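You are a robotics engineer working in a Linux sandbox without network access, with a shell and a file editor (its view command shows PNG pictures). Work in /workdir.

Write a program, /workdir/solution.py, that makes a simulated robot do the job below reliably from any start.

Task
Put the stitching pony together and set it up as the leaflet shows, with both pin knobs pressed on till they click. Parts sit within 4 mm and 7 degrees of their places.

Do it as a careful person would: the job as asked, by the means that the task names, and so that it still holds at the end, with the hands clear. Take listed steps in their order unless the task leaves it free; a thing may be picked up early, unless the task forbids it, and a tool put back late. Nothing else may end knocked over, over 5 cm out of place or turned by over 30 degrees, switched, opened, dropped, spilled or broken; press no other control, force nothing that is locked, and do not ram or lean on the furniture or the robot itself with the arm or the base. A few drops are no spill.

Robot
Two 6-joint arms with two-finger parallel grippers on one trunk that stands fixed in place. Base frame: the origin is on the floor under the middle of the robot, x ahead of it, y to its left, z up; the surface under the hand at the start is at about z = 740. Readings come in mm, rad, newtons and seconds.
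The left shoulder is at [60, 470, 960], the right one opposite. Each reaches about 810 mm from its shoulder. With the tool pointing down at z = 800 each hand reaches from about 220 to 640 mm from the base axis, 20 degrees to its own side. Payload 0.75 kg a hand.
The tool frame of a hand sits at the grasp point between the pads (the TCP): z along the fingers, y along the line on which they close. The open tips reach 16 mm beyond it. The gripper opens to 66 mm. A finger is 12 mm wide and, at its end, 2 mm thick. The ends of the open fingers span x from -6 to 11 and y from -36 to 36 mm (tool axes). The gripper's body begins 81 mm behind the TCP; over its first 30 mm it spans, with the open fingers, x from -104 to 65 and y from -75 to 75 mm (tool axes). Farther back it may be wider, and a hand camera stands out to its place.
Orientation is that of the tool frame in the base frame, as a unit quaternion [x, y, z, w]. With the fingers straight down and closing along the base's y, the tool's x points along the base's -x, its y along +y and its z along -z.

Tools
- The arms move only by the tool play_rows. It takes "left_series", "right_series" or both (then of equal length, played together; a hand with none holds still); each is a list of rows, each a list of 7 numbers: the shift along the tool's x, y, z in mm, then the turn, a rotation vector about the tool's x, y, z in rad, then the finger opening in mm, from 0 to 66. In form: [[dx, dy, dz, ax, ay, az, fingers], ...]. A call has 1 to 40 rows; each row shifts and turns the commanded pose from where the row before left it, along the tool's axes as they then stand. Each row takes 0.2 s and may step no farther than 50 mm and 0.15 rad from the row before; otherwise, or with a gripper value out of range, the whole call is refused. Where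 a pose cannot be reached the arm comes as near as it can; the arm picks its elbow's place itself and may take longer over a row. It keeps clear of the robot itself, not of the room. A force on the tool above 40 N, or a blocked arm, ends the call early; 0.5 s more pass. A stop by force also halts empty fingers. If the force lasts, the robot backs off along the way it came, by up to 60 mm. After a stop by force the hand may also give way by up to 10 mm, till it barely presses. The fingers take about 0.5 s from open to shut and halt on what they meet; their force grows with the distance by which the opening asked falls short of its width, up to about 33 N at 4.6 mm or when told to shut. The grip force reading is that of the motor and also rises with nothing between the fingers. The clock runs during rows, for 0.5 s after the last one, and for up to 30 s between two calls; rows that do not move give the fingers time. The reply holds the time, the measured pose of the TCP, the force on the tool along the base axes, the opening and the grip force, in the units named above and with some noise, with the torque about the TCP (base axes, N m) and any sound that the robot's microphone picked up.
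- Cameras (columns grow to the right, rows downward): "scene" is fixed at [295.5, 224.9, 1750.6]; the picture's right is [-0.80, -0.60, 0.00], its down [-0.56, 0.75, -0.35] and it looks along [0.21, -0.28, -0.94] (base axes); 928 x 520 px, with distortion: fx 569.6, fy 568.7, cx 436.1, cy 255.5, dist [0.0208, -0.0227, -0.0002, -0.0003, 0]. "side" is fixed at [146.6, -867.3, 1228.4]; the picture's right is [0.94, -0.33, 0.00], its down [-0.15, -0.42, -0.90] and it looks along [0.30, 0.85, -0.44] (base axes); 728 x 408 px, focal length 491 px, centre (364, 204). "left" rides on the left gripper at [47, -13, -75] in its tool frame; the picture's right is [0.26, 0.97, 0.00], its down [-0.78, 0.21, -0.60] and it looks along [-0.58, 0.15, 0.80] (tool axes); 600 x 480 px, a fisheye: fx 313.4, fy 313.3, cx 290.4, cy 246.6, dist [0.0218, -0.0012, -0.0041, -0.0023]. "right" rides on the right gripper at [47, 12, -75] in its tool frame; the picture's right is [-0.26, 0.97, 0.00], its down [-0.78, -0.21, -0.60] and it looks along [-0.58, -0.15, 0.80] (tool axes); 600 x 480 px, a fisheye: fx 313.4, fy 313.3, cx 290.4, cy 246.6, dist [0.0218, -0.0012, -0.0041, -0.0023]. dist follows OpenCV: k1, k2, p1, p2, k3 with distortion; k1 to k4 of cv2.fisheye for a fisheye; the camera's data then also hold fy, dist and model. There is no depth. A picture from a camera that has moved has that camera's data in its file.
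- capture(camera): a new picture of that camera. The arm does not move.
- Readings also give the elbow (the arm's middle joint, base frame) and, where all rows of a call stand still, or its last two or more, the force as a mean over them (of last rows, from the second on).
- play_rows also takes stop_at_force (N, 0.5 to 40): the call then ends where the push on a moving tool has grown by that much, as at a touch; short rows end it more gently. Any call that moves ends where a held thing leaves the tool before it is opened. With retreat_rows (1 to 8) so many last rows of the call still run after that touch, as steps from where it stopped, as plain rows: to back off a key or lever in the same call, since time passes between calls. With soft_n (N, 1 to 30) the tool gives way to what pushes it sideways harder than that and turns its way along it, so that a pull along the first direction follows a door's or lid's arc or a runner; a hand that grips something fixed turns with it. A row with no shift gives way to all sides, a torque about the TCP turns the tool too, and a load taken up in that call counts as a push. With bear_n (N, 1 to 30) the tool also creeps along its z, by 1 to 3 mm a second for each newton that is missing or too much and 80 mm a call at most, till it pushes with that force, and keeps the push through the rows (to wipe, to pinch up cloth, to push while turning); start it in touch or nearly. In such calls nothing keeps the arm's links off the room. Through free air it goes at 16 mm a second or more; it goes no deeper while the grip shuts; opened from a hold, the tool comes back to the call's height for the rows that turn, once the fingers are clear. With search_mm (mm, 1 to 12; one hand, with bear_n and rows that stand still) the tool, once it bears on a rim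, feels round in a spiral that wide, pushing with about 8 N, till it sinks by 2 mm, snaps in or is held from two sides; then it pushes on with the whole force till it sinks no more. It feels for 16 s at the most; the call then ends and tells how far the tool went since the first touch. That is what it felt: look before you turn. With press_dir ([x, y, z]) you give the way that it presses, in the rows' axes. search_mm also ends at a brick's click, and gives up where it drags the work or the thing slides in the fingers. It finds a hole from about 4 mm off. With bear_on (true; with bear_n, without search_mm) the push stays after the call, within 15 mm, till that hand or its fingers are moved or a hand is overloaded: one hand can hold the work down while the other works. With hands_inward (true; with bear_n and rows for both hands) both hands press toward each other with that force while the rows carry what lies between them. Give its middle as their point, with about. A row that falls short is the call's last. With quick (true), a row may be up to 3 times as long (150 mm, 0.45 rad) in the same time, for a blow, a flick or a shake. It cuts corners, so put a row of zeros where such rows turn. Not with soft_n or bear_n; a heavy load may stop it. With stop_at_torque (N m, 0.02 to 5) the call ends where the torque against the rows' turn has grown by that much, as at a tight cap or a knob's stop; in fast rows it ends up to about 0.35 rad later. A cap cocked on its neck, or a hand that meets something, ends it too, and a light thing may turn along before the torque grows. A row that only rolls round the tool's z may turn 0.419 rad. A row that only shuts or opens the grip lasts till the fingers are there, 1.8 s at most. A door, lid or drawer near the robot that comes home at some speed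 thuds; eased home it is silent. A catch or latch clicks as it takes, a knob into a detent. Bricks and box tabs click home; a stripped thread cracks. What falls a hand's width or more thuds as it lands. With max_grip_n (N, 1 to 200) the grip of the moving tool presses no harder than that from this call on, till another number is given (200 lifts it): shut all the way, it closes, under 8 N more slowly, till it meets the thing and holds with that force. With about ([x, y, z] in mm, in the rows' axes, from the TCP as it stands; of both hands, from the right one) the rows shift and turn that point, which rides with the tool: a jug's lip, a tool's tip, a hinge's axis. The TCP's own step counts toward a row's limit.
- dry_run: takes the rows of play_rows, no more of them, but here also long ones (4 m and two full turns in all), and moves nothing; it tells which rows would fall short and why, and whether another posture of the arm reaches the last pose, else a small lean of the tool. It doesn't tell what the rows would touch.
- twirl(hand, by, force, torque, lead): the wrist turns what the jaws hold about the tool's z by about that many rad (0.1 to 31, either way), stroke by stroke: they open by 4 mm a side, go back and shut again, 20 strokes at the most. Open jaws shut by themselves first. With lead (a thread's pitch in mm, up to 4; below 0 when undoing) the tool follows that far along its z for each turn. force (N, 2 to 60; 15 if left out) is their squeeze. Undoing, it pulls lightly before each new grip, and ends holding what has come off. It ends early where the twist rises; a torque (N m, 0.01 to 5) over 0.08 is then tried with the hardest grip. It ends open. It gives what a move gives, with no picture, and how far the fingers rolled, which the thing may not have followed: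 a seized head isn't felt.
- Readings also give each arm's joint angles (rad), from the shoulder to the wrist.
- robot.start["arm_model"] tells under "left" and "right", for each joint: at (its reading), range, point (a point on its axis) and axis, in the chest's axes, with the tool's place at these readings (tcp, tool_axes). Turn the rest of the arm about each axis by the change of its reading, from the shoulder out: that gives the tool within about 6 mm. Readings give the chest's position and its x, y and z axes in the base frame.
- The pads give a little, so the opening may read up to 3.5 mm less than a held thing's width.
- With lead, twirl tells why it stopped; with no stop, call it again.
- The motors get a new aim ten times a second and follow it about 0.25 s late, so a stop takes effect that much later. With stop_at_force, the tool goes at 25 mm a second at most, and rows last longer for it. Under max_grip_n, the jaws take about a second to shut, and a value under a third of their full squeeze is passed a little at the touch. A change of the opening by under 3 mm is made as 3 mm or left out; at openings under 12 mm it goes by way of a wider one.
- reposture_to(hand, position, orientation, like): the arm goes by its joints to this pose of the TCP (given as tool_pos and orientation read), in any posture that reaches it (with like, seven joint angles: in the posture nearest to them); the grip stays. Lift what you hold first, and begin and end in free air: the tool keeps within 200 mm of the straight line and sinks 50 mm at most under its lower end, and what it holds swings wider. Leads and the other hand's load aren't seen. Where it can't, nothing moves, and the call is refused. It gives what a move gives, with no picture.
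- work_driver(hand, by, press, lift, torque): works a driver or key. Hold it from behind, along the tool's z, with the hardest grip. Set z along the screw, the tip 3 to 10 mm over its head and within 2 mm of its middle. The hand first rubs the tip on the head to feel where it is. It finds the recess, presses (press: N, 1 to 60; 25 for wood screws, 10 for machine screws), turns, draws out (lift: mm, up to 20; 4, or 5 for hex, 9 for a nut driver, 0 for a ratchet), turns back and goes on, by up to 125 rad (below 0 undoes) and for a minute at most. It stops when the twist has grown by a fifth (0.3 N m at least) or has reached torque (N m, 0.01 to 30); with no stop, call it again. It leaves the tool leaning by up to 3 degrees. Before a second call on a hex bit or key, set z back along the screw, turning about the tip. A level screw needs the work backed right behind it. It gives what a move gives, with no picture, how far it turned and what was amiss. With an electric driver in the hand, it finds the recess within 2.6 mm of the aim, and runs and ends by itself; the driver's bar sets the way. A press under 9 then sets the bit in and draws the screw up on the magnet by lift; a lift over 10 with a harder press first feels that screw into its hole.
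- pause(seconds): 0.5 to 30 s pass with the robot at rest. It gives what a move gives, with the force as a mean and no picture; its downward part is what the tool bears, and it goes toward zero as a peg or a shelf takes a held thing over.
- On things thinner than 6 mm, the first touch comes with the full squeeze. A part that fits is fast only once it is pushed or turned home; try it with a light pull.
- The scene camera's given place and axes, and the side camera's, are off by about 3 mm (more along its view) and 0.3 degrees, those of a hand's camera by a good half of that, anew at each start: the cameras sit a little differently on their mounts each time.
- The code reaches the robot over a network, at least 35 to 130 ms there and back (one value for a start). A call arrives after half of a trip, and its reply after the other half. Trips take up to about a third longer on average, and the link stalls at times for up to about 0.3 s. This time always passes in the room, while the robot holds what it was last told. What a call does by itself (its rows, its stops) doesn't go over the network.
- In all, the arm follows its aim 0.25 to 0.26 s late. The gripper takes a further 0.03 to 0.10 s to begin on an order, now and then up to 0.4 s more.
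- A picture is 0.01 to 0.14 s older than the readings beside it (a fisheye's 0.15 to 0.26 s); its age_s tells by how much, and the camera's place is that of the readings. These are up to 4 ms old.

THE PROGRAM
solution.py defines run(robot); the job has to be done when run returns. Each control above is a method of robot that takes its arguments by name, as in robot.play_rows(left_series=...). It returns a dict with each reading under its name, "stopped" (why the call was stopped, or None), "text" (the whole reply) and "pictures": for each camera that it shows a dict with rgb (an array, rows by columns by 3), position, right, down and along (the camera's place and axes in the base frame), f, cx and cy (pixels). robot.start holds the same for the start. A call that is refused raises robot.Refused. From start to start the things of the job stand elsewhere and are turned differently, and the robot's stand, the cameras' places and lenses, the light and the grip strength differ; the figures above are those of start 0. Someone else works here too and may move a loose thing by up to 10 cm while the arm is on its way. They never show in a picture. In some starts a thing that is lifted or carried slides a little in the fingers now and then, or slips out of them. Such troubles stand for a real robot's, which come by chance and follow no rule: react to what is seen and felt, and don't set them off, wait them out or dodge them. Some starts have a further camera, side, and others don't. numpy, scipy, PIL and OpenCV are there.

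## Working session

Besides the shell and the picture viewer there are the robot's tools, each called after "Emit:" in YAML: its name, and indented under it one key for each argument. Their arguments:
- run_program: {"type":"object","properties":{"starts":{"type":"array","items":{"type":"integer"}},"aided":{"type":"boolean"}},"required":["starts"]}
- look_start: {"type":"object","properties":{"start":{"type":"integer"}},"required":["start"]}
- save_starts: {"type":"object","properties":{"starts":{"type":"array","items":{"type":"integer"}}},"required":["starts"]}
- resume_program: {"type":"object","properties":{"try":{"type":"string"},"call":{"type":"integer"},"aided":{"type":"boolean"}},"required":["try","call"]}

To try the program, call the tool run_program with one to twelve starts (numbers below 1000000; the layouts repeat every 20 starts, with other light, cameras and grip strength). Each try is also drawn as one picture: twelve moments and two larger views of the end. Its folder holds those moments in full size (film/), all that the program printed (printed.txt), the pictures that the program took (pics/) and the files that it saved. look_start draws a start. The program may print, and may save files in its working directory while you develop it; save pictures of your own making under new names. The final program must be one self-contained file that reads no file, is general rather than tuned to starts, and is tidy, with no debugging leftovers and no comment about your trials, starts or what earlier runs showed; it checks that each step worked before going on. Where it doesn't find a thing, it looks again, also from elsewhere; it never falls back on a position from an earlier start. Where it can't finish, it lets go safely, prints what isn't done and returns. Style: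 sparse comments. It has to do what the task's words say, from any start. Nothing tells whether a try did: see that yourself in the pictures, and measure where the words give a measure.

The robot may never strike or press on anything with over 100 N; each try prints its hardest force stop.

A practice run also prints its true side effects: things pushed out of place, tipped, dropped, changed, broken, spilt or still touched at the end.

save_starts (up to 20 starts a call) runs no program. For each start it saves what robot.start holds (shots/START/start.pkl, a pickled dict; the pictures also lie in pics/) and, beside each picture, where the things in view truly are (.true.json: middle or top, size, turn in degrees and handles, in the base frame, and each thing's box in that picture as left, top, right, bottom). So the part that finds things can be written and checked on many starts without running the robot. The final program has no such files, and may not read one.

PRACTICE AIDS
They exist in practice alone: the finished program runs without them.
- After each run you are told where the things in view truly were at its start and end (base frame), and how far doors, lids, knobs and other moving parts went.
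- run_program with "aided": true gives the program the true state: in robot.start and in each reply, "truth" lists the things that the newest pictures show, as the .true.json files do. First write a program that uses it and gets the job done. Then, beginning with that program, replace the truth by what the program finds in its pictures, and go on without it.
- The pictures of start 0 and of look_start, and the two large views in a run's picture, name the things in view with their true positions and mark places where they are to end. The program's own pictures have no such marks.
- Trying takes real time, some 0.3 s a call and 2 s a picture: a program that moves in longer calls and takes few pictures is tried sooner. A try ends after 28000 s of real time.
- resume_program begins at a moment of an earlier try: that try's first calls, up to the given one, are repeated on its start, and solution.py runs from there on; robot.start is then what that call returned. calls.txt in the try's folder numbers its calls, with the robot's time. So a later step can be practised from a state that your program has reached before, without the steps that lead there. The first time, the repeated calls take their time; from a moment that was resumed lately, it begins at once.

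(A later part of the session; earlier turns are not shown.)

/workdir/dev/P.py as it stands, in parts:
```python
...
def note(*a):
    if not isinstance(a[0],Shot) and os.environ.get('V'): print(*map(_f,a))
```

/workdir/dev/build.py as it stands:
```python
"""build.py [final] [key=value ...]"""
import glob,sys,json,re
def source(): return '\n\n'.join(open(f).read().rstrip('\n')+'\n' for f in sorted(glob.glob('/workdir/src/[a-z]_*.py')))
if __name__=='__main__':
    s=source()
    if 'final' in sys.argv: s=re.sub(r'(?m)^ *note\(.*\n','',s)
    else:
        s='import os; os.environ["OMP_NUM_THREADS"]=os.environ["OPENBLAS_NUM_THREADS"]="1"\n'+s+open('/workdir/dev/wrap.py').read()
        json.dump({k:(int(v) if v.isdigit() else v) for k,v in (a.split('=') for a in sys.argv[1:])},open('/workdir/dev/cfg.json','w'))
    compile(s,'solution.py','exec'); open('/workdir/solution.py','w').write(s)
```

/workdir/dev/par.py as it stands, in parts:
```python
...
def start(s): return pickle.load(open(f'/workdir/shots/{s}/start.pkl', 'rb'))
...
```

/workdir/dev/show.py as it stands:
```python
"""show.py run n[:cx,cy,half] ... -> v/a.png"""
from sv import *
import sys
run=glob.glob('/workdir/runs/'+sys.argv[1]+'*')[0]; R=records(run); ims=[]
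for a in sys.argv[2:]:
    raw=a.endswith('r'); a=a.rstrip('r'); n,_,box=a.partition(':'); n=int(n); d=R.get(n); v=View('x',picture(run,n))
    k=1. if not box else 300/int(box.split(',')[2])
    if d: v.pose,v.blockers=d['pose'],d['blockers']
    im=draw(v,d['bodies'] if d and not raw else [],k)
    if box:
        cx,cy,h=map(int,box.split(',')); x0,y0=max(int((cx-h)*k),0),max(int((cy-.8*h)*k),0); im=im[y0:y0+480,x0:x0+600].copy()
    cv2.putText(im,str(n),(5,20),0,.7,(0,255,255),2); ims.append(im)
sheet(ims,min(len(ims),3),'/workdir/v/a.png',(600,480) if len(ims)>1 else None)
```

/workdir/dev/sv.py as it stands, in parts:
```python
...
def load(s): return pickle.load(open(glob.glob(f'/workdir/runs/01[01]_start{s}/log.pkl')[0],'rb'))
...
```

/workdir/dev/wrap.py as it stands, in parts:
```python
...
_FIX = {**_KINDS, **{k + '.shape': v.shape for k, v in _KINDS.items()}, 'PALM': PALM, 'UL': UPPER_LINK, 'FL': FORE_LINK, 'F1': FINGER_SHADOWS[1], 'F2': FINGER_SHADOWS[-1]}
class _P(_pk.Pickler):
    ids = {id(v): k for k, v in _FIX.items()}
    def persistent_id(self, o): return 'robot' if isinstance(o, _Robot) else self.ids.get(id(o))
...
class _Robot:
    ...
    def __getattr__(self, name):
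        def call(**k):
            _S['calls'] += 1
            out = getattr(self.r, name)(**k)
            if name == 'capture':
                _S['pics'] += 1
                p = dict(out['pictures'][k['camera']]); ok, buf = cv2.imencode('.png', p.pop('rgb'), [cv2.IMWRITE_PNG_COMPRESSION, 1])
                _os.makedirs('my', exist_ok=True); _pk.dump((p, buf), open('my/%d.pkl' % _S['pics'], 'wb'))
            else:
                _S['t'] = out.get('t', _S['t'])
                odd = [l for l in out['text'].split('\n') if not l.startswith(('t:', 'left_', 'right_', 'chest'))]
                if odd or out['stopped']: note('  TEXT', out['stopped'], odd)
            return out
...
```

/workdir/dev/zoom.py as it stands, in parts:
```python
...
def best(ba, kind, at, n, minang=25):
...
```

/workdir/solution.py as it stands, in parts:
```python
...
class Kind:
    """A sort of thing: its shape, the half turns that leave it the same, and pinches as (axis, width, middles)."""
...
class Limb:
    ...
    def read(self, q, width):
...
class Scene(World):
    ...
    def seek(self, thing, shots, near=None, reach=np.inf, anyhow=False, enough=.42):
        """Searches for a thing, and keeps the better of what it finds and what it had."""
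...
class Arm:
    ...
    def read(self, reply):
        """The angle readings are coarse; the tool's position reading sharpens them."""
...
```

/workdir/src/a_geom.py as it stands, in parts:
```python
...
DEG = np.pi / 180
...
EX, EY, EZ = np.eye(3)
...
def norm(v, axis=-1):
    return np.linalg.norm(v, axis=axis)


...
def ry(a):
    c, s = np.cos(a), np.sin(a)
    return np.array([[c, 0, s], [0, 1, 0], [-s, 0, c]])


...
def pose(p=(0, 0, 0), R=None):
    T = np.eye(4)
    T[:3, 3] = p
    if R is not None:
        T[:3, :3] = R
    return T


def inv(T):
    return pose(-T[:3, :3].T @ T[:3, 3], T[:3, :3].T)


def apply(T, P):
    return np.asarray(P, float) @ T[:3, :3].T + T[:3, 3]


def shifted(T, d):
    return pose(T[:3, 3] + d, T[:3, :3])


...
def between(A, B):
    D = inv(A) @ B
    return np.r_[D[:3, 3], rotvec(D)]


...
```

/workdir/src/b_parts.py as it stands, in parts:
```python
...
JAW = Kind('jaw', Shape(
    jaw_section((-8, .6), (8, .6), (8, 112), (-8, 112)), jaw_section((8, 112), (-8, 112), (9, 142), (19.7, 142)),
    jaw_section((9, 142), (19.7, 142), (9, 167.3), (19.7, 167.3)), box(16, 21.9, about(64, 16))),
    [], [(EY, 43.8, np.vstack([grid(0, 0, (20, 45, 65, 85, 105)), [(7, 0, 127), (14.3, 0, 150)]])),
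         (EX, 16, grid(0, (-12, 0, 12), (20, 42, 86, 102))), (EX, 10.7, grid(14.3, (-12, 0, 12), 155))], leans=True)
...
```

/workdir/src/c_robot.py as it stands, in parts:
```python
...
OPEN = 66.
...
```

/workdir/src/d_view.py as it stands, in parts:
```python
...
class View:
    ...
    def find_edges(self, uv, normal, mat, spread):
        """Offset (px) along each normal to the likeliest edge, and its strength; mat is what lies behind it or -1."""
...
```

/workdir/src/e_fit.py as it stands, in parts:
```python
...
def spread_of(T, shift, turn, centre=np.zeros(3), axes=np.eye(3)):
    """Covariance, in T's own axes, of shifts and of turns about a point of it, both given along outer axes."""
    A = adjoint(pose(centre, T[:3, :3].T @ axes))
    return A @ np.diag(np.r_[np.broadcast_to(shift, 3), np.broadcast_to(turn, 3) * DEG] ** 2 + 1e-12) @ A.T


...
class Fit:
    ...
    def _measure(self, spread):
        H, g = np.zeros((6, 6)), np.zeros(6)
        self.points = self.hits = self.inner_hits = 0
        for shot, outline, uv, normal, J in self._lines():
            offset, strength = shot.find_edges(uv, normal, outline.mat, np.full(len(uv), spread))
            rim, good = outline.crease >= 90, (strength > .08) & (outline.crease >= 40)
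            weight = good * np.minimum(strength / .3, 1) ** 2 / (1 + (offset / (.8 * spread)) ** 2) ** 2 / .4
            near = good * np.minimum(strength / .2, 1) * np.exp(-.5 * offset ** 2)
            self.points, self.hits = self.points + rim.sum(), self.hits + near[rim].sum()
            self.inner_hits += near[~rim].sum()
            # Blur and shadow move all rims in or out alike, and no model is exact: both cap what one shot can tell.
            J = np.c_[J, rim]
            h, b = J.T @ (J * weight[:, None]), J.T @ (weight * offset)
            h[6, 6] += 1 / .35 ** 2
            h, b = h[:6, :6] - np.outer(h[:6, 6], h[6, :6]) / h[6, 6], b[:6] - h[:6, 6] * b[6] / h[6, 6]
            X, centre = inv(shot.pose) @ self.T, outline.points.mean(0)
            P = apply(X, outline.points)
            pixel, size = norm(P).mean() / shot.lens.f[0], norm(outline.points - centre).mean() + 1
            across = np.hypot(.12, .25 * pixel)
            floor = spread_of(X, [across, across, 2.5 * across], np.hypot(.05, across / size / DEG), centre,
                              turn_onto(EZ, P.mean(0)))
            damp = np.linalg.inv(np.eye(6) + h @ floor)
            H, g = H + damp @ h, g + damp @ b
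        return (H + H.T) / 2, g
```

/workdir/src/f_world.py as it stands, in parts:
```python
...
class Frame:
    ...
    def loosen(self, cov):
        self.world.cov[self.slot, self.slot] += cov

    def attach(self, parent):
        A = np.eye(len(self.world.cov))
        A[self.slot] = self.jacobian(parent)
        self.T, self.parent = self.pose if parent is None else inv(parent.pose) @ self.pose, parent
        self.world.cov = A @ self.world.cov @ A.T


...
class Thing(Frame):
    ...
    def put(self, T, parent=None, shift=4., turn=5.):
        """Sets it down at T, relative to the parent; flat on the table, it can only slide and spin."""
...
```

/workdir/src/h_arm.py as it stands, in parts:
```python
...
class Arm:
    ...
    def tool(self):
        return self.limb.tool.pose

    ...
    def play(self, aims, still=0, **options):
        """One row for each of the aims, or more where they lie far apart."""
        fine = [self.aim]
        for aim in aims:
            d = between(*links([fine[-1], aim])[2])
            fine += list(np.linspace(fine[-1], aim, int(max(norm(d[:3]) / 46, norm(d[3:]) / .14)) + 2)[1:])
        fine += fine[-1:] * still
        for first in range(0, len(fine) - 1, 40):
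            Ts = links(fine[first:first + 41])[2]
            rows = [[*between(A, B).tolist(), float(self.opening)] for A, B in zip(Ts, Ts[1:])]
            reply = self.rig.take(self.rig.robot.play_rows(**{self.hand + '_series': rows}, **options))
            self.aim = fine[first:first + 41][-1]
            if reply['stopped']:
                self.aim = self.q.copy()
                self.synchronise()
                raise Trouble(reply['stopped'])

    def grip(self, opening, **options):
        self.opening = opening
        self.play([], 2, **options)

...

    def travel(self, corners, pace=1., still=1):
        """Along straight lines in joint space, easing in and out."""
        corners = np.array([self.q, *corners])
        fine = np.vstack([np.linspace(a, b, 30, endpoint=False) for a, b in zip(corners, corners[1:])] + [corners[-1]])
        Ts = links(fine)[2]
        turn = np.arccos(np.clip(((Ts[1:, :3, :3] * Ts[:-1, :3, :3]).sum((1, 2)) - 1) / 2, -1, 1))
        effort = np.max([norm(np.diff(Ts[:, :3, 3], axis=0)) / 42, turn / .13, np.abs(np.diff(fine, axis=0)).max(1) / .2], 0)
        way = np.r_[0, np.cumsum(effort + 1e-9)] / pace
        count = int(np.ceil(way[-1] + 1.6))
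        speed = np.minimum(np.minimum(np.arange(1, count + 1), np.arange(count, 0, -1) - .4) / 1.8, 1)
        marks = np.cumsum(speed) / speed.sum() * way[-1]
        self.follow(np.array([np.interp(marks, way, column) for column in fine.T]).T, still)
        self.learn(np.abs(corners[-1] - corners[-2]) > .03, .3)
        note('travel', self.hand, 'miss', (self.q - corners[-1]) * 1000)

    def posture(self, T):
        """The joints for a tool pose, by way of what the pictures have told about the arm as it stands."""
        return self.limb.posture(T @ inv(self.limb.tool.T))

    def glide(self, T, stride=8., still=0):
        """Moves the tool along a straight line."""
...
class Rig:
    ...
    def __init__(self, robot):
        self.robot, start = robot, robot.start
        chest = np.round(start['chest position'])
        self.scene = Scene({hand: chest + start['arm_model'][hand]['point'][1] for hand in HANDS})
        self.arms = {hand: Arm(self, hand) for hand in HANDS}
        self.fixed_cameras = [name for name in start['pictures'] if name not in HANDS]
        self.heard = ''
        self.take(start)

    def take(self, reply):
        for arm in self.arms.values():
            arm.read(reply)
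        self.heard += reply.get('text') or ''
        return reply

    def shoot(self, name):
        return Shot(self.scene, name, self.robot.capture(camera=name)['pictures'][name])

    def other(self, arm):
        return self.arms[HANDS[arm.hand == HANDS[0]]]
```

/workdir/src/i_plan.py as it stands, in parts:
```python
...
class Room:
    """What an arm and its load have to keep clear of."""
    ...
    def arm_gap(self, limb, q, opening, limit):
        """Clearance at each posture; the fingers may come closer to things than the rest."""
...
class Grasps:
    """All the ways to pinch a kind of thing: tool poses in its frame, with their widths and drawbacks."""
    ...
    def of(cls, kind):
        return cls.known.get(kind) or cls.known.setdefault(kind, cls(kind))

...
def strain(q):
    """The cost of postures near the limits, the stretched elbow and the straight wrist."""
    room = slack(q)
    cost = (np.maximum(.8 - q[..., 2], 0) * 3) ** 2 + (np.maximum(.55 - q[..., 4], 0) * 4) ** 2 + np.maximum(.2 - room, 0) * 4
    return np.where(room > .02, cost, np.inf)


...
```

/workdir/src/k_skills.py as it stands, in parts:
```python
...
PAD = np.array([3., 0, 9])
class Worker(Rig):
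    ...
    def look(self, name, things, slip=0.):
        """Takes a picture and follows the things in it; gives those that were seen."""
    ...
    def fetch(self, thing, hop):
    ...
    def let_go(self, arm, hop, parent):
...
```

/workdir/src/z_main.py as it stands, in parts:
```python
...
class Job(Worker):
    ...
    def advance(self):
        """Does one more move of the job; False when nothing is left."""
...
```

Emit:
run_program:
  starts: [8]

```text
start 8: the program ran to its end; ended at 0 s after 0 calls; force stops 0; side effects: none; picture: runs/014_start8/film.png
truly, at the start (base frame, mm): stitching pony base middle [485.0, 5.0, 761.0], turned -90.0 degrees; spacer block middle [317.0, 230.0, 781.0], turned -42.0 degrees; pony jaw middle [609.0, 139.0, 758.0], turned 92.0 degrees; leather jaw cover middle [392.0, 14.0, 751.0], turned -1.0 degrees; pony jaw middle [510.0, 330.0, 758.0], turned -90.0 degrees; leather jaw cover middle [681.0, -269.0, 751.0], turned -110.0 degrees; draw bar middle [297.0, -153.0, 747.0], turned -112.0 degrees; leather washer middle [387.0, -60.0, 757.0], turned 21.0 degrees; wedge middle [634.0, -93.0, 768.0], turned -40.0 degrees; reel pin middle [303.0, 133.0, 785.0], turned -87.0 degrees; thread reel middle [526.0, -251.0, 764.0], turned -174.0 degrees; reel pin middle [306.0, 87.0, 785.0], turned -87.0 degrees; thread reel middle [403.0, -283.0, 764.0], turned -154.0 degrees; needle case middle [584.0, -8.0, 771.0], turned 163.0 degrees; beeswax block middle [529.0, -327.0, 752.0], turned -172.0 degrees; pin knob middle [607.0, -165.0, 749.0], turned 135.0 degrees
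truly, at the end (base frame, mm): stitching pony base middle [485.0, 5.0, 761.0], turned -90.0 degrees; spacer block middle [317.0, 230.0, 781.0], turned -42.0 degrees; pony jaw middle [609.0, 139.0, 758.0], turned 92.0 degrees; leather jaw cover middle [392.0, 14.0, 751.0], turned -1.0 degrees; pony jaw middle [510.0, 330.0, 758.0], turned -90.0 degrees; leather jaw cover middle [681.0, -269.0, 751.0], turned -110.0 degrees; draw bar middle [297.0, -153.0, 747.0], turned -112.0 degrees; leather washer middle [387.0, -60.0, 757.0], turned 21.0 degrees; wedge middle [634.0, -93.0, 768.0], turned -40.0 degrees; reel pin middle [303.0, 133.0, 785.0], turned -87.0 degrees; thread reel middle [526.0, -251.0, 764.0], turned -174.0 degrees; reel pin middle [306.0, 87.0, 785.0], turned -87.0 degrees; thread reel middle [403.0, -283.0, 764.0], turned -154.0 degrees; needle case middle [584.0, -8.0, 771.0], turned 163.0 degrees; beeswax block middle [529.0, -327.0, 752.0], turned -172.0 degrees; pin knob middle [607.0, -165.0, 749.0], turned 135.0 degrees
```

```bash
cd /workdir && cat runs/014_start8/log.txt | tr '|' '\n' | tail -20
```

```text
0/0 CRASH Traceback (most recent call last):
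  File "solution.py", line 2153, in run
    try: _run(robot)
         ~~~~^^^^^^^
  File "solution.py", line 2092, in run
    while job.advance():
          ~~~~~~~~~~~^^
  File "solution.py", line 2138, in _advance2
    with open('snap%d.pkl' % _S['calls'], 'wb') as f: _P(f).dump((self, {k: _S[k] for k in ('calls', 'pics')}))
                                                      ~~~~~~~~~~^^^^^^^^^^^^^^^^^^^^^^^^^^^^^^^^^^^^^^^^^^^^^^^
_pickle.PicklingError: Can't pickle <class '<run_path>.Job'>: import of module '<run_path>' failed

0/0 == end cpu 1.16 t 0.00
```

```bash
cd /workdir && python3 - <<'EOF'
p='dev/wrap.py'; s=open(p).read()
s=s.replace("class _P(_pk.Pickler):","_FIX.update({'class.' + k: v for k, v in list(globals().items()) if isinstance(v, type) and v.__module__ == Kind.__module__})\nclass _P(_pk.Pickler):")
open(p,'w').write(s)
EOF
python3 dev/build.py seats=3; cat > /tmp/pk.py <<'EOF'
import runpy,pickle,io
g=runpy.run_path('/workdir/solution.py')
W=g['Scene']({'left':g['np'].zeros(3),'right':g['np'].zeros(3)})
f=io.BytesIO(); g['_P'](f).dump(W); f.seek(0); print(g['_U'](f).load())
EOF
python3 /tmp/pk.py
```

```text
<<run_path>.Scene object at 0x7fefb0c4b390>
```

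Emit:
run_program:
  starts: [8]

```text
start 8: the program ran to its end; ended at 143 s after 78 calls; force stops 0; side effects: none; picture: runs/015_start8/film.png
truly, at the start (base frame, mm): stitching pony base middle [485.0, 5.0, 761.0], turned -90.0 degrees; spacer block middle [317.0, 230.0, 781.0], turned -42.0 degrees; pony jaw middle [609.0, 139.0, 758.0], turned 92.0 degrees; leather jaw cover middle [392.0, 14.0, 751.0], turned -1.0 degrees; pony jaw middle [510.0, 330.0, 758.0], turned -90.0 degrees; leather jaw cover middle [681.0, -269.0, 751.0], turned -110.0 degrees; draw bar middle [297.0, -153.0, 747.0], turned -112.0 degrees; leather washer middle [387.0, -60.0, 757.0], turned 21.0 degrees; wedge middle [634.0, -93.0, 768.0], turned -40.0 degrees; reel pin middle [303.0, 133.0, 785.0], turned -87.0 degrees; thread reel middle [526.0, -251.0, 764.0], turned -174.0 degrees; reel pin middle [306.0, 87.0, 785.0], turned -87.0 degrees; thread reel middle [403.0, -283.0, 764.0], turned -154.0 degrees; needle case middle [584.0, -8.0, 771.0], turned 163.0 degrees; beeswax block middle [529.0, -327.0, 752.0], turned -172.0 degrees; pin knob middle [607.0, -165.0, 749.0], turned 135.0 degrees
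truly, at the end (base frame, mm): stitching pony base middle [485.0, 5.0, 761.0], turned -90.0 degrees; spacer block middle [485.0, 5.0, 811.0], turned 90.0 degrees; pony jaw middle [608.0, 145.0, 758.0], turned 92.0 degrees; leather jaw cover middle [392.0, 14.0, 751.0], turned -1.0 degrees; pony jaw middle [510.0, 330.0, 758.0], turned -90.0 degrees; leather jaw cover middle [681.0, -269.0, 751.0], turned -110.0 degrees; draw bar middle [297.0, -153.0, 747.0], turned -112.0 degrees; leather washer middle [387.0, -60.0, 757.0], turned 21.0 degrees; wedge middle [634.0, -93.0, 768.0], turned -40.0 degrees; reel pin middle [303.0, 133.0, 785.0], turned -87.0 degrees; thread reel middle [526.0, -251.0, 764.0], turned -174.0 degrees; reel pin middle [306.0, 87.0, 785.0], turned -87.0 degrees; thread reel middle [403.0, -283.0, 764.0], turned -154.0 degrees; needle case middle [584.0, -8.0, 771.0], turned 163.0 degrees; beeswax block middle [529.0, -327.0, 752.0], turned -172.0 degrees; pin knob middle [607.0, -165.0, 749.0], turned 135.0 degrees
```

```bash
cd /workdir && cat runs/015_start8/log.txt | cut -c1-220 | head -150
```

```text
0/0 == advance cpu 1.25 t 0.00
3/0   TEXT None (right joints allow a turn about the tool's z of: [2.967, -2.967])
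3/0 travel right miss [-1.3 6.8 -2.9 1.2 -1.1 -8.6]
4/0   TEXT None (left joints allow a turn about the tool's z of: [2.967, -2.967])
4/0 travel left miss [-4.5 3.0 -0.1 7.0 2.4 -3.7]
7/2   TEXT None (left joints allow a turn about the tool's z of: [2.967, -2.967])
7/2 travel left miss [1.4 -3.5 8.4 -3.8 -11.5 3.8]
9/3   TEXT None (left joints allow a turn about the tool's z of: [3.665, -2.443])
9/3 travel left miss [2.6 -2.3 3.8 -1.2 -2.9 2.4]
11/4   TEXT None (left joints allow a turn about the tool's z of: [1.92, -4.014])
11/4 travel left miss [1.6 1.4 -4.0 0.8 3.8 2.7]
13/5   TEXT None (left joints allow a turn about the tool's z of: [3.491, -2.443])
13/5 travel left miss [0.7 0.5 -0.0 -3.6 -3.2 0.3]
15/6   TEXT None (left joints allow a turn about the tool's z of: [0.873, -5.061])
15/6 travel left miss [-0.2 3.2 -6.9 2.3 0.7 -4.1]
17/7   TEXT None (left joints allow a turn about the tool's z of: [2.618, -3.316])
17/7 travel left miss [0.9 -2.1 4.1 -0.9 1.1 -7.0]
19/8   TEXT None (left joints allow a turn about the tool's z of: [2.967, -2.967])
19/8 travel left miss [1.8 -2.0 -0.1 2.9 -3.9 1.5]
20/8   TEXT None (right joints allow a turn about the tool's z of: [2.967, -2.967])
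20/8 travel right miss [1.2 2.2 -4.7 -1.1 0.4 2.6]
22/9   TEXT None (right joints allow a turn about the tool's z of: [2.443, -3.665])
22/9 travel right miss [-0.0 -2.2 -1.8 1.8 0.6 -0.1]
24/10   TEXT None (right joints allow a turn about the tool's z of: [4.014, -1.92])
24/10 travel right miss [1.8 1.0 -2.2 0.4 4.2 4.1]
26/11   TEXT None (right joints allow a turn about the tool's z of: [2.443, -3.491])
26/11 travel right miss [0.8 3.4 -7.0 -4.2 -1.4 4.2]
28/12   TEXT None (right joints allow a turn about the tool's z of: [5.061, -0.873])
28/12 travel right miss [-1.2 -2.5 2.1 0.2 -0.2 0.6]
30/13   TEXT None (right joints allow a turn about the tool's z of: [3.316, -2.618])
30/13 travel right miss [-0.5 2.6 -4.7 -3.4 7.7 6.3]
32/14   TEXT None (right joints allow a turn about the tool's z of: [2.967, -2.967])
32/14 travel right miss [0.1 6.4 -5.2 2.1 4.0 -2.1]
32/14 == advance cpu 24.36 t 63.90
32/14 PLAN spacer (left) 4.04 grasp [-10.9 0.0 49.6] [0.4 -0.0 -0.9] 43.80
33/14   TEXT None (left joints allow a turn about the tool's z of: [2.793, -3.142])
33/14 travel left miss [-0.2 0.0 4.2 0.3 1.2 0.8]
34/15     look left spacer (True 0.89 98 0.71) [-0.3 -0.0 0.1 -0.1 0.1 0.2]
34/15     look left base (True 0.94 242 1.10) [0.0 0.0 -0.0 0.0 -0.0 0.0]
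35/15   TEXT None (left joints allow a turn about the tool's z of: [2.967, -3.142])
36/16     look left spacer (False 0.47 98 1.43) [0.0 0.0 0.0 0.0 0.0 0.0]
36/16   settle 0 [-0.0 -0.1 1.3] 0.42 [0.2 1.6 -6.4 -0.6 10.8 4.3]
37/16   TEXT None (left joints allow a turn about the tool's z of: [2.967, -3.142])
37/16   settle 0 [-0.4 0.4 0.5] 0.28 [0.5 0.6 -1.6 -0.9 5.7 -0.2]
38/17     look left spacer (False 0.55 98 2.30) [0.0 0.0 0.0 0.0 0.0 0.0]
39/17   TEXT None (left joints allow a turn about the tool's z of: [2.967, -3.142])
39/17   gripped 43.30 43.80
40/18     look left spacer (True 0.69 98 1.07) [0.8 -0.5 -0.1 -0.4 -0.5 -0.0]
41/18   TEXT None (left joints allow a turn about the tool's z of: [2.967, -3.142])
42/19     look left spacer (True 0.77 98 0.64) [0.6 -0.2 -0.0 -0.2 -0.4 0.0]
42/19   lifted 43.30 [0.2 -0.3 -0.2 0.5 -0.9 0.2]
43/19   TEXT None (left joints allow a turn about the tool's z of: [5.061, -0.873])
43/19 travel left miss [-0.6 4.8 -9.2 -1.2 2.9 1.8]
44/20     look left base (True 0.82 265 1.41) [0.0 0.0 -0.0 0.0 -0.0 0.0]
44/20     look left spacer (True 0.58 98 2.75) [-1.6 0.3 -2.4 0.4 1.9 0.1]
45/20   TEXT None (right joints allow a turn about the tool's z of: [0.698, -5.411])
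45/20 travel right miss [1.2 -2.1 6.5 0.2 -1.6 -3.9]
46/21     look right base (True 0.77 744 1.06) [0.0 0.0 -0.0 0.0 -0.0 -0.0]
46/21     look right spacer (True 0.81 180 1.22) [0.2 0.2 0.5 -0.0 -0.1 0.1]
46/21   settle 0 [0.5 -0.4 1.8] 1.71 [-10.8 16.1 -45.8 37.9 36.3 -30.5]
47/21   TEXT None (left joints allow a turn about the tool's z of: [5.061, -0.873])
47/21   settle 1 [0.2 0.3 -0.6] 0.28 [-1.4 0.2 0.5 5.4 -1.3 -2.1]
48/22     look left base (False 0.37 305 0.66) [0.0 0.0 0.0 0.0 0.0 0.0]
48/22     look left spacer (False 0.52 98 0.87) [0.0 0.0 0.0 0.0 0.0 0.0]
49/23     look right base (True 0.79 738 0.56) [0.0 0.0 -0.0 0.0 0.0 -0.0]
49/23     look right spacer (True 0.81 180 0.62) [-0.1 0.2 0.1 0.1 0.0 -0.0]
49/23   doubt [0.3 0.4 0.2 0.3 0.2 0.2]
49/23   settle 0 [0.3 0.4 3.5] 0.36 [-1.7 -4.6 -4.6 8.7 7.8 -6.1]
50/23   TEXT None (left joints allow a turn about the tool's z of: [5.061, -0.873])
50/23   settle 1 [0.8 -0.6 0.7] 0.35 [-0.6 -1.4 1.0 1.3 -4.4 2.6]
51/23   TEXT None (left joints allow a turn about the tool's z of: [5.061, -0.873])
51/23   settle 2 [0.3 -0.6 -0.7] 0.18 [-0.4 3.3 -3.9 -0.4 -0.2 2.7]
52/23   TEXT None (left joints allow a turn about the tool's z of: [5.061, -0.873])
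52/23   settle 3 [-0.4 -0.3 0.1] 0.44 [1.1 3.3 -6.1 -4.8 6.5 7.5]
53/23   TEXT None (left joints allow a turn about the tool's z of: [5.061, -0.873])
53/23   enter 11 [-0.8 0.2 -0.6] [10.1 -9.6 -2.8]
54/23   TEXT None (left joints allow a turn about the tool's z of: [5.061, -0.873])
54/23   enter 8 [-0.5 -0.1 0.2] [-7.9 7.0 0.2]
55/23   TEXT None (left joints allow a turn about the tool's z of: [5.061, -0.873])
55/23   enter 4 [-0.9 -0.1 0.4] [-6.6 6.5 1.1]
56/23   TEXT None (left joints allow a turn about the tool's z of: [5.061, -0.873])
56/23   enter 0 [-0.4 0.1 0.8] [3.7 -1.8 9.0]
57/23   TEXT None (left joints allow a turn about the tool's z of: [5.061, -0.873])
57/23   enter -3 [0.2 -0.4 3.6] [2.1 -1.2 11.1]
58/24     look left base (True 0.78 331 1.08) [-0.0 0.0 0.0 0.0 0.0 -0.0]
58/24     look left spacer (True 0.68 98 1.36) [0.6 -0.2 -0.9 -0.1 -0.4 -0.1]
59/25     look right base (True 0.79 673 0.45) [0.0 0.0 -0.0 0.0 0.0 0.0]
59/25     look right spacer (True 0.80 136 1.50) [-0.5 -0.1 0.5 -0.2 0.4 -0.0]
59/25   before release [0.6 -0.2 0.2 -0.4 -0.4 0.0]
60/25   TEXT None (left joints allow a turn about the tool's z of: [5.061, -0.873])
61/25   TEXT None (left joints allow a turn about the tool's z of: [5.061, -0.873])
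62/25   TEXT None (left joints allow a turn about the tool's z of: [5.061, -1.047])
63/26     look left base (True 0.72 438 1.28) [-0.1 -0.4 0.0 -0.0 0.0 -0.1]
63/26     look left spacer (True 0.80 168 0.46) [-0.4 -0.9 0.1 -0.2 -0.0 0.2]
64/27     look right base (True 0.73 674 0.53) [0.1 0.0 -0.0 0.0 -0.0 0.0]
64/27     look right spacer (True 0.78 179 2.16) [0.4 0.3 0.4 0.1 -0.0 0.1]
64/27   seated spacer [0.2 -1.0 0.6 -0.5 -0.4 0.3]
64/27 == advance cpu 28.01 t 123.60
64/27 PLAN jaw (left) 5.12 grasp [14.7 0.0 136.7] [-0.8 -0.0 -0.6] 43.80
65/27   TEXT None (right joints allow a turn about the tool's z of: [2.967, -2.967])
65/27 travel right miss [12.2 -3.4 3.1 -8.0 -4.5 12.4]
66/27   TEXT None (left joints allow a turn about the tool's z of: [4.538, -1.571])
66/27 travel left miss [5.2 -4.0 3.2 -5.7 -0.7 5.1]
67/28     look left jaw (True 0.91 245 0.87) [1.7 0.6 0.4 0.1 -0.6 -1.0]
67/28     look left base (True 0.81 274 0.88) [0.0 0.0 0.0 -0.0 -0.0 -0.0]
68/28   TEXT None (left joints allow a turn about the tool's z of: [4.363, -1.571])
69/29     look left jaw (True 0.82 239 1.76) [-0.0 -0.2 -0.3 -0.1 -0.2 -0.1]
69/29   settle 0 [-2.3 1.8 0.2] 0.29 [1.6 -9.0 16.4 0.4 -1.3 2.8]
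70/29   TEXT None (left joints allow a turn about the tool's z of: [4.363, -1.571])
70/29   settle 1 [-1.5 1.1 -0.6] 0.25 [1.4 -4.9 12.3 -2.7 -3.4 2.6]
71/29   TEXT None (left joints allow a turn about the tool's z of: [4.363, -1.571])
71/29   settle 2 [-0.0 1.1 -0.2] 0.25 [1.8 -2.1 5.0 -1.2 -2.1 -0.7]
72/29   TEXT None (left joints allow a turn about the tool's z of: [4.538, -1.571])
72/29   settle 0 [-0.3 -1.4 0.2] 0.26 [-2.1 -2.4 5.4 -3.8 -6.6 4.1]
73/29   TEXT None (left joints allow a turn about the tool's z of: [4.538, -1.571])
73/29   settle 1 [0.4 -1.0 0.5] 0.32 [-1.2 -2.0 3.8 -4.4 -6.6 1.0]
74/30     look left jaw (True 0.69 252 2.23) [-0.4 0.2 0.2 0.1 0.2 0.0]
75/30   TEXT None (left joints allow a turn about the tool's z of: [4.538, -1.571])
75/30   gripped 43.10 43.80
76/31     look left jaw (True 0.91 215 0.79) [-0.1 -0.9 0.2 -0.4 0.2 -0.1]
77/31   TEXT stopped in row 7 (left hand): the held thing left the tool; the commanded pose is now the measured one (left joints allow a turn about the tool's z of: [4.538, -1.571] stopped in row 7 (left hand): the held 
78/31 CRASH Traceback (most recent call last):|  File "solution.py", line 2154, in run|    try: _run(robot)|         ~~~~^^^^^^^|  File "solution.py", line 2092, in run|    while job.advance():|          ~~~~~~~~~~~^^|  
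78/31 == end cpu 30.54 t 143.30
```

```bash
cd /workdir/dev && sed -i "s/if not l.startswith(('t:', 'left_', 'right_', 'chest'))/if not l.startswith(('t:', 'left_', 'right_', 'chest', 'left joints', 'right joints', 'stopped'))/" wrap.py && python3 show.py 015_start8 16 20 21 22 31 31r
```

```text
(no output)
```

View /workdir/v/a.png

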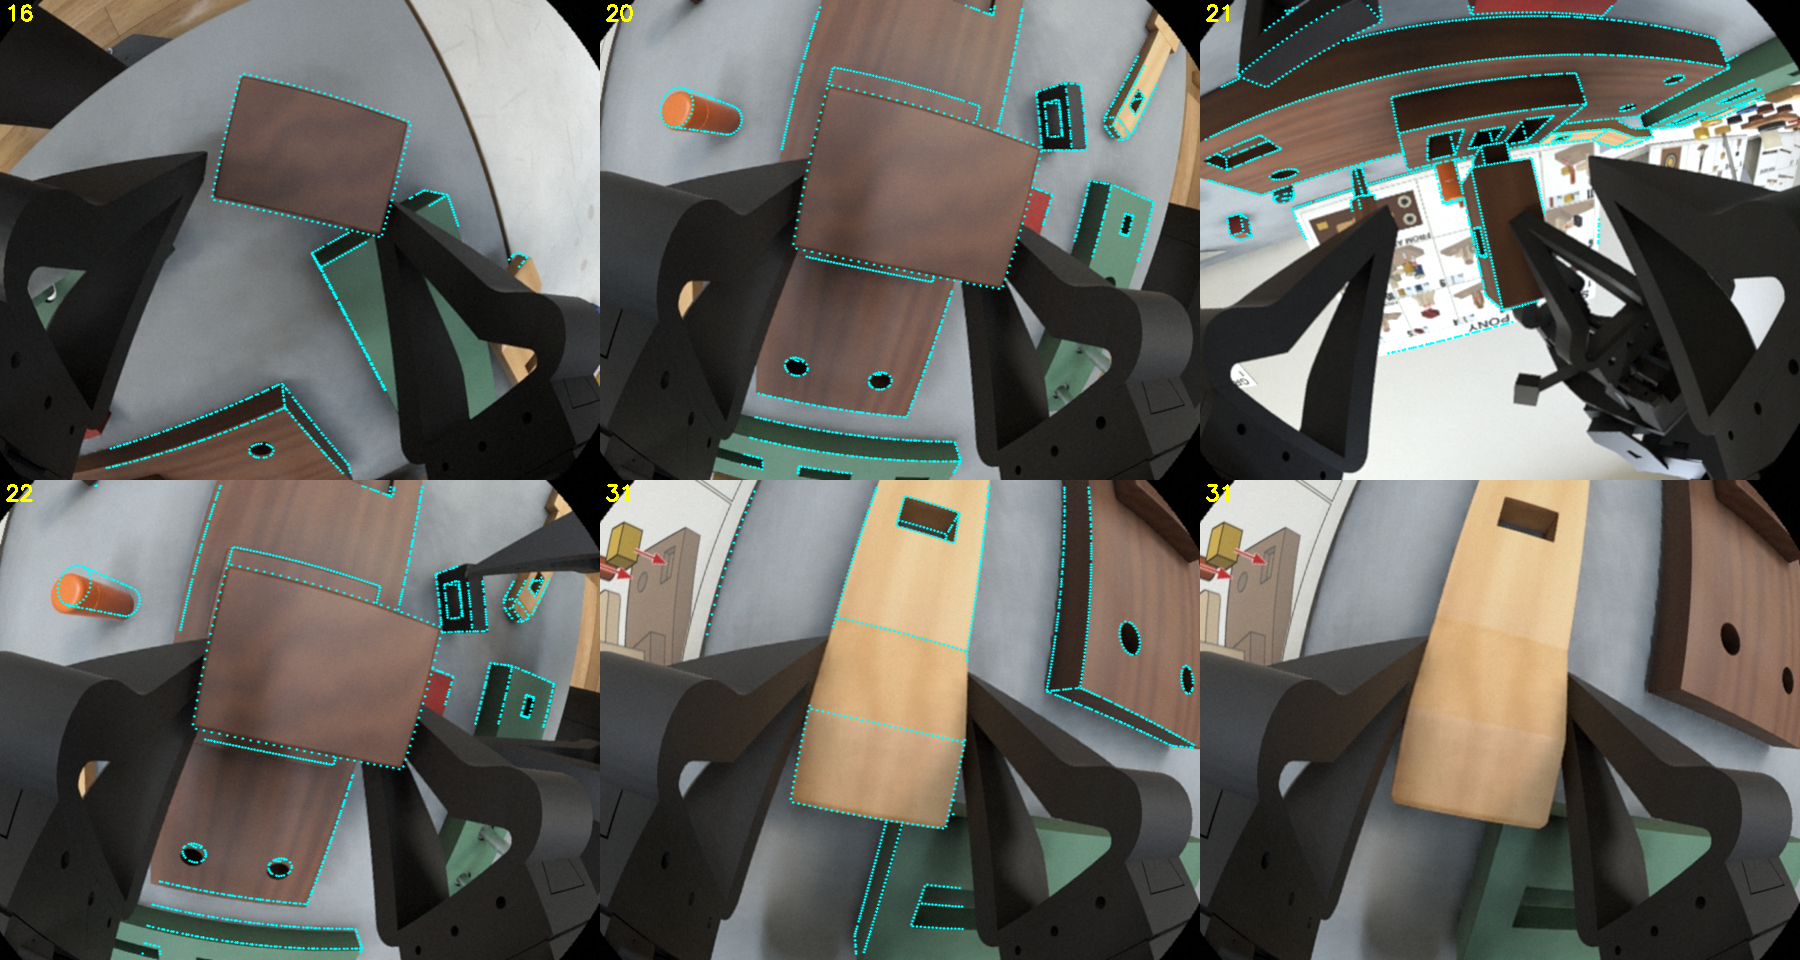

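```bash
cd /workdir/runs/015_start8 && ls film; cat printed.txt; tail -5 calls.txt; grep -n "left the tool" log.txt | cut -c1-900 | head -1
```

```text
00_0s.png
01_8s.png
02_15s.png
03_29s.png
04_43s.png
05_51s.png
06_64s.png
07_94s.png
08_106s.png
09_119s.png
10_131s.png
11_143s.png
74 138.1 s capture
75 139.9 s play_rows
76 139.9 s capture
77 142.5 s play_rows
78 143.3 s reposture_to
121:77/31   TEXT stopped in row 7 (left hand): the held thing left the tool; the commanded pose is now the measured one (left joints allow a turn about the tool's z of: [4.538, -1.571] stopped in row 7 (left hand): the held thing left the tool; the commanded pose is now the measured one)
```

View /workdir/runs/015_start8/film.png

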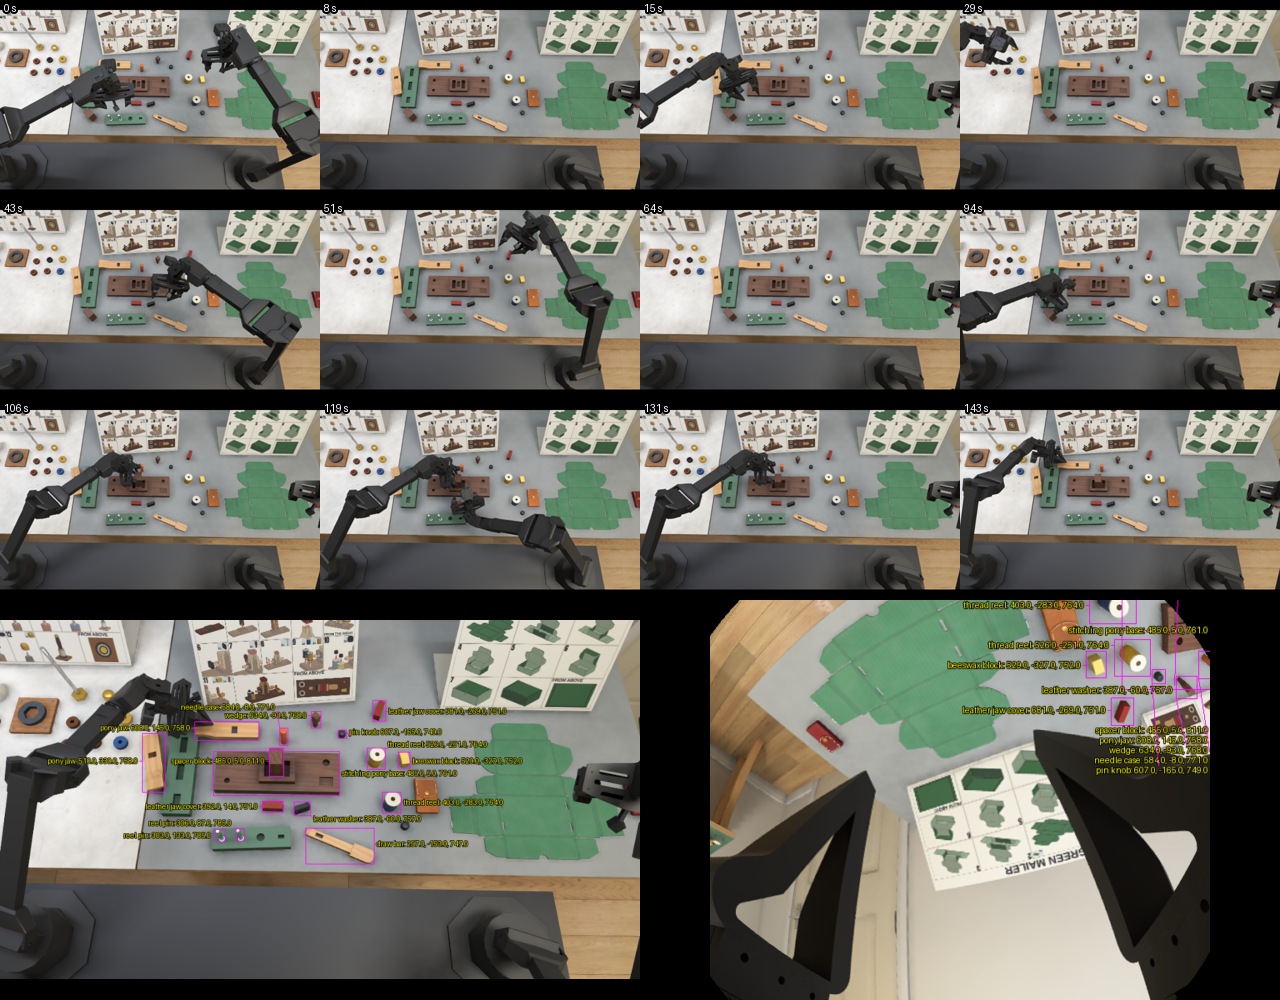

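```bash
cd /workdir && python3 - <<'EOF'
p='src/e_fit.py'; s=open(p).read()
s=s.replace('''            offset, strength = shot.find_edges(uv, normal, outline.mat, np.full(len(uv), spread))
            rim, good = outline.crease >= 90, (strength > .08) & (outline.crease >= 40)
            weight = good * np.minimum(strength / .3, 1) ** 2 / (1 + (offset / (.8 * spread)) ** 2) ** 2 / .4
            near = good * np.minimum(strength / .2, 1) * np.exp(-.5 * offset ** 2)
''','''            play = np.maximum(.5 * norm(J[:, :3]), 1)
            offset, strength = shot.find_edges(uv, normal, outline.mat, spread * play)
            rim, good = outline.crease >= 90, (strength > .08) & (outline.crease >= 40)
            weight = good * np.minimum(strength / .3, 1) ** 2 / (1 + (offset / (.8 * spread * play)) ** 2) ** 2 / .4 / play ** 2
            near = good * np.minimum(strength / .2, 1) * np.exp(-.5 * (offset / play) ** 2)
''')
open(p,'w').write(s)
p='src/h_arm.py'; s=open(p).read()
s=s.replace('''            self.aim = fine[first:first + 41][-1]
''','''            self.aim, self.rig.stirred = fine[first:first + 41][-1], still < 2
''').replace("        self.heard = ''\n","        self.heard, self.stirred = '', False\n").replace('''    def shoot(self, name):
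''','''    def shoot(self, name):
        if self.stirred:
            self.stirred = False
            self.take(self.robot.pause(seconds=.5))
''').replace("def travel(self, corners, pace=1., still=1):","def travel(self, corners, pace=1., still=2):")
open(p,'w').write(s)
EOF
cat > src/zz_exp.py <<'EOF'
def run(robot):
    job = Job(robot); job.advance(); sc = job.scene
    jaws = [t for t in sc.parts if t.kind is JAW]
    thing = max(jaws, key=lambda t: apply(t.pose, t.shape.middle)[1])
    G = Grasps.of(JAW)
    for mid, depth in [((0, 0, 85), 13), ((0, 0, 105), 13), ((0, 0, 105), 3), ((7, 0, 127), 13), ((0, 0, 45), 13), ((0, 0, 45), 3), ((14.3, 0, 150), 13), ((0, 0, 20), 13), ((0, 0, 20), 3), ((7, 0, 127), 3), ((0, 0, 85), 3)]:
        room = Room(sc, [thing]); best = None
        for y in (EY, -EY):
            for a in np.arange(24) * np.pi / 12:
                z = ry(a) @ EZ; R = np.c_[np.cross(y, z), y, z]; g = pose(np.array(mid) - R @ [3.8, 0, depth], R); T = thing.pose @ g
                limb = sc.limbs['left']; q = limb.posture(np.array([T, T @ pose(-EZ * 40), shifted(T, EZ * 40)]))
                c = strain(q).max() + 3 * T[2, 2]
                if np.isfinite(c) and room.arm_gap(limb, q, 58., 8).min() > 1.5 and (best is None or c < best[0]): best = c, g
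        if best is None:
            note('EXP', mid, depth, 'none'); continue
        class H: pass
        hop = H(); hop.hand, hop.g, hop.grasp, hop.width = 'left', 0, best[1], 43.8
        hop.start = hop.end = H(); hop.start.opening, hop.start.way = [58.], EZ * 30
        hop.place = thing.pose @ hop.grasp; arm = job.arms['left']
        try:
            job.fetch(thing, hop)
            a = thing.T.copy()
            arm.play([], 10)
            thing.loosen(spread_of(thing.T, (1.5, .1, 1.5), (.5, 8, .5), apply(inv(thing.T), PAD)))
            seen = job.look('left', [thing])
            note('EXP', mid, depth, 'tool z', arm.tool[:3, 2], 'width', arm.limb.width, bool(seen), between(inv(a), inv(thing.T)) * np.repeat([1, 1 / DEG], 3), between(hop.grasp, inv(thing.T)) * np.repeat([1, 1 / DEG], 3))
            arm.glide(hop.place, 4)
            job.let_go(arm, hop, None)
        except Trouble as e:
            note('EXP', mid, depth, 'TROUBLE', e)
            if arm.held: thing.attach(None); arm.held = None
            arm.grip(OPEN); arm.glide(arm.tool @ pose(-EZ * 40))
        thing.put(hop.place @ inv(hop.grasp), None, 6, 5)
        job.look('left', [thing])
EOF
python3 dev/build.py
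```

```text
(no output)
```

Emit:
run_program:
  starts: [8,28]

```text
start 8: the program ran to its end; ended at 250 s after 152 calls; force stops 0; side effects: none; picture: runs/016_start8/film.png
truly, at the start (base frame, mm): stitching pony base middle [485.0, 5.0, 761.0], turned -90.0 degrees; spacer block middle [317.0, 230.0, 781.0], turned -42.0 degrees; pony jaw middle [609.0, 139.0, 758.0], turned 92.0 degrees; leather jaw cover middle [392.0, 14.0, 751.0], turned -1.0 degrees; pony jaw middle [510.0, 330.0, 758.0], turned -90.0 degrees; leather jaw cover middle [681.0, -269.0, 751.0], turned -110.0 degrees; draw bar middle [297.0, -153.0, 747.0], turned -112.0 degrees; leather washer middle [387.0, -60.0, 757.0], turned 21.0 degrees; wedge middle [634.0, -93.0, 768.0], turned -40.0 degrees; reel pin middle [303.0, 133.0, 785.0], turned -87.0 degrees; thread reel middle [526.0, -251.0, 764.0], turned -174.0 degrees; reel pin middle [306.0, 87.0, 785.0], turned -87.0 degrees; thread reel middle [403.0, -283.0, 764.0], turned -154.0 degrees; needle case middle [584.0, -8.0, 771.0], turned 163.0 degrees; beeswax block middle [529.0, -327.0, 752.0], turned -172.0 degrees; pin knob middle [607.0, -165.0, 749.0], turned 135.0 degrees
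truly, at the end (base frame, mm): stitching pony base middle [485.0, 5.0, 761.0], turned -90.0 degrees; spacer block middle [457.0, 113.0, 786.0], turned -85.0 degrees; pony jaw middle [485.0, -13.0, 838.0], turned -90.0 degrees; leather jaw cover middle [392.0, 14.0, 751.0], turned -1.0 degrees; pony jaw middle [292.0, 334.0, 749.0], turned 82.0 degrees; leather jaw cover middle [681.0, -269.0, 751.0], turned -110.0 degrees; draw bar middle [297.0, -153.0, 747.0], turned -112.0 degrees; leather washer middle [387.0, -60.0, 757.0], turned 21.0 degrees; wedge middle [634.0, -93.0, 768.0], turned -40.0 degrees; reel pin middle [303.0, 133.0, 785.0], turned -87.0 degrees; thread reel middle [526.0, -251.0, 764.0], turned -174.0 degrees; reel pin middle [306.0, 87.0, 785.0], turned -87.0 degrees; thread reel middle [403.0, -283.0, 764.0], turned -154.0 degrees; needle case middle [584.0, -8.0, 771.0], turned 163.0 degrees; beeswax block middle [529.0, -327.0, 752.0], turned -172.0 degrees; pin knob middle [607.0, -165.0, 749.0], turned 135.0 degrees

start 28: the program ran to its end; ended at 860 s after 662 calls; force stops 0; side effects: none; picture: runs/016_start28/film.png
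truly, at the start (base frame, mm): stitching pony base middle [485.0, 5.0, 761.0], turned -90.0 degrees; spacer block middle [317.0, 230.0, 781.0], turned -42.0 degrees; pony jaw middle [609.0, 139.0, 758.0], turned 92.0 degrees; leather jaw cover middle [392.0, 14.0, 751.0], turned -1.0 degrees; pony jaw middle [510.0, 330.0, 758.0], turned -90.0 degrees; leather jaw cover middle [681.0, -269.0, 751.0], turned -110.0 degrees; draw bar middle [297.0, -153.0, 747.0], turned -112.0 degrees; leather washer middle [387.0, -60.0, 757.0], turned 21.0 degrees; wedge middle [634.0, -93.0, 768.0], turned -40.0 degrees; reel pin middle [303.0, 133.0, 785.0], turned -87.0 degrees; thread reel middle [526.0, -251.0, 764.0], turned -174.0 degrees; reel pin middle [306.0, 87.0, 785.0], turned -87.0 degrees; thread reel middle [403.0, -283.0, 764.0], turned -154.0 degrees; needle case middle [584.0, -8.0, 771.0], turned 163.0 degrees; beeswax block middle [529.0, -327.0, 752.0], turned -172.0 degrees; pin knob middle [607.0, -165.0, 749.0], turned 135.0 degrees
truly, at the end (base frame, mm): stitching pony base middle [485.0, 5.0, 761.0], turned -90.0 degrees; spacer block middle [485.0, 5.0, 811.0], turned 90.0 degrees; pony jaw middle [485.0, -13.0, 838.0], turned -90.0 degrees; leather jaw cover middle [485.0, 15.0, 913.0], turned -90.0 degrees; pony jaw middle [485.0, 23.0, 838.0], turned 90.0 degrees; leather jaw cover middle [485.0, -5.0, 913.0], turned 90.0 degrees; draw bar middle [485.0, 3.0, 817.0], turned -91.0 degrees; leather washer middle [486.0, 43.0, 817.0], turned -90.0 degrees; wedge middle [486.0, 58.0, 832.0], turned 92.0 degrees; reel pin middle [513.0, 133.0, 788.0], turned -45.0 degrees; thread reel middle [457.0, 133.0, 788.0], turned 154.0 degrees; reel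 pin middle [457.0, 133.0, 787.0], turned -52.0 degrees; thread reel middle [403.0, -283.0, 764.0], turned -154.0 degrees; needle case middle [584.0, -8.0, 771.0], turned 163.0 degrees; beeswax block middle [529.0, -327.0, 752.0], turned -172.0 degrees; pin knob middle [607.0, -165.0, 749.0], turned 135.0 degrees
```

```bash
cd /workdir && grep -h -E "EXP|CRASH|TEXT" runs/016_start*/log.txt | cut -c1-260
```

```text
662/186 CRASH Traceback (most recent call last):|  File "solution.py", line 2158, in run|    try: _run(robot)|         ~~~~^^^^^^^|  File "solution.py", line 2096, in run|    while job.advance():|          ~~~~~~~~~~~^^|  File "solution.py", line 2146, in _adv
152/48 CRASH Traceback (most recent call last):|  File "solution.py", line 2158, in run|    try: _run(robot)|         ~~~~^^^^^^^|  File "solution.py", line 2096, in run|    while job.advance():|          ~~~~~~~~~~~^^|  File "solution.py", line 2146, in _adva
```

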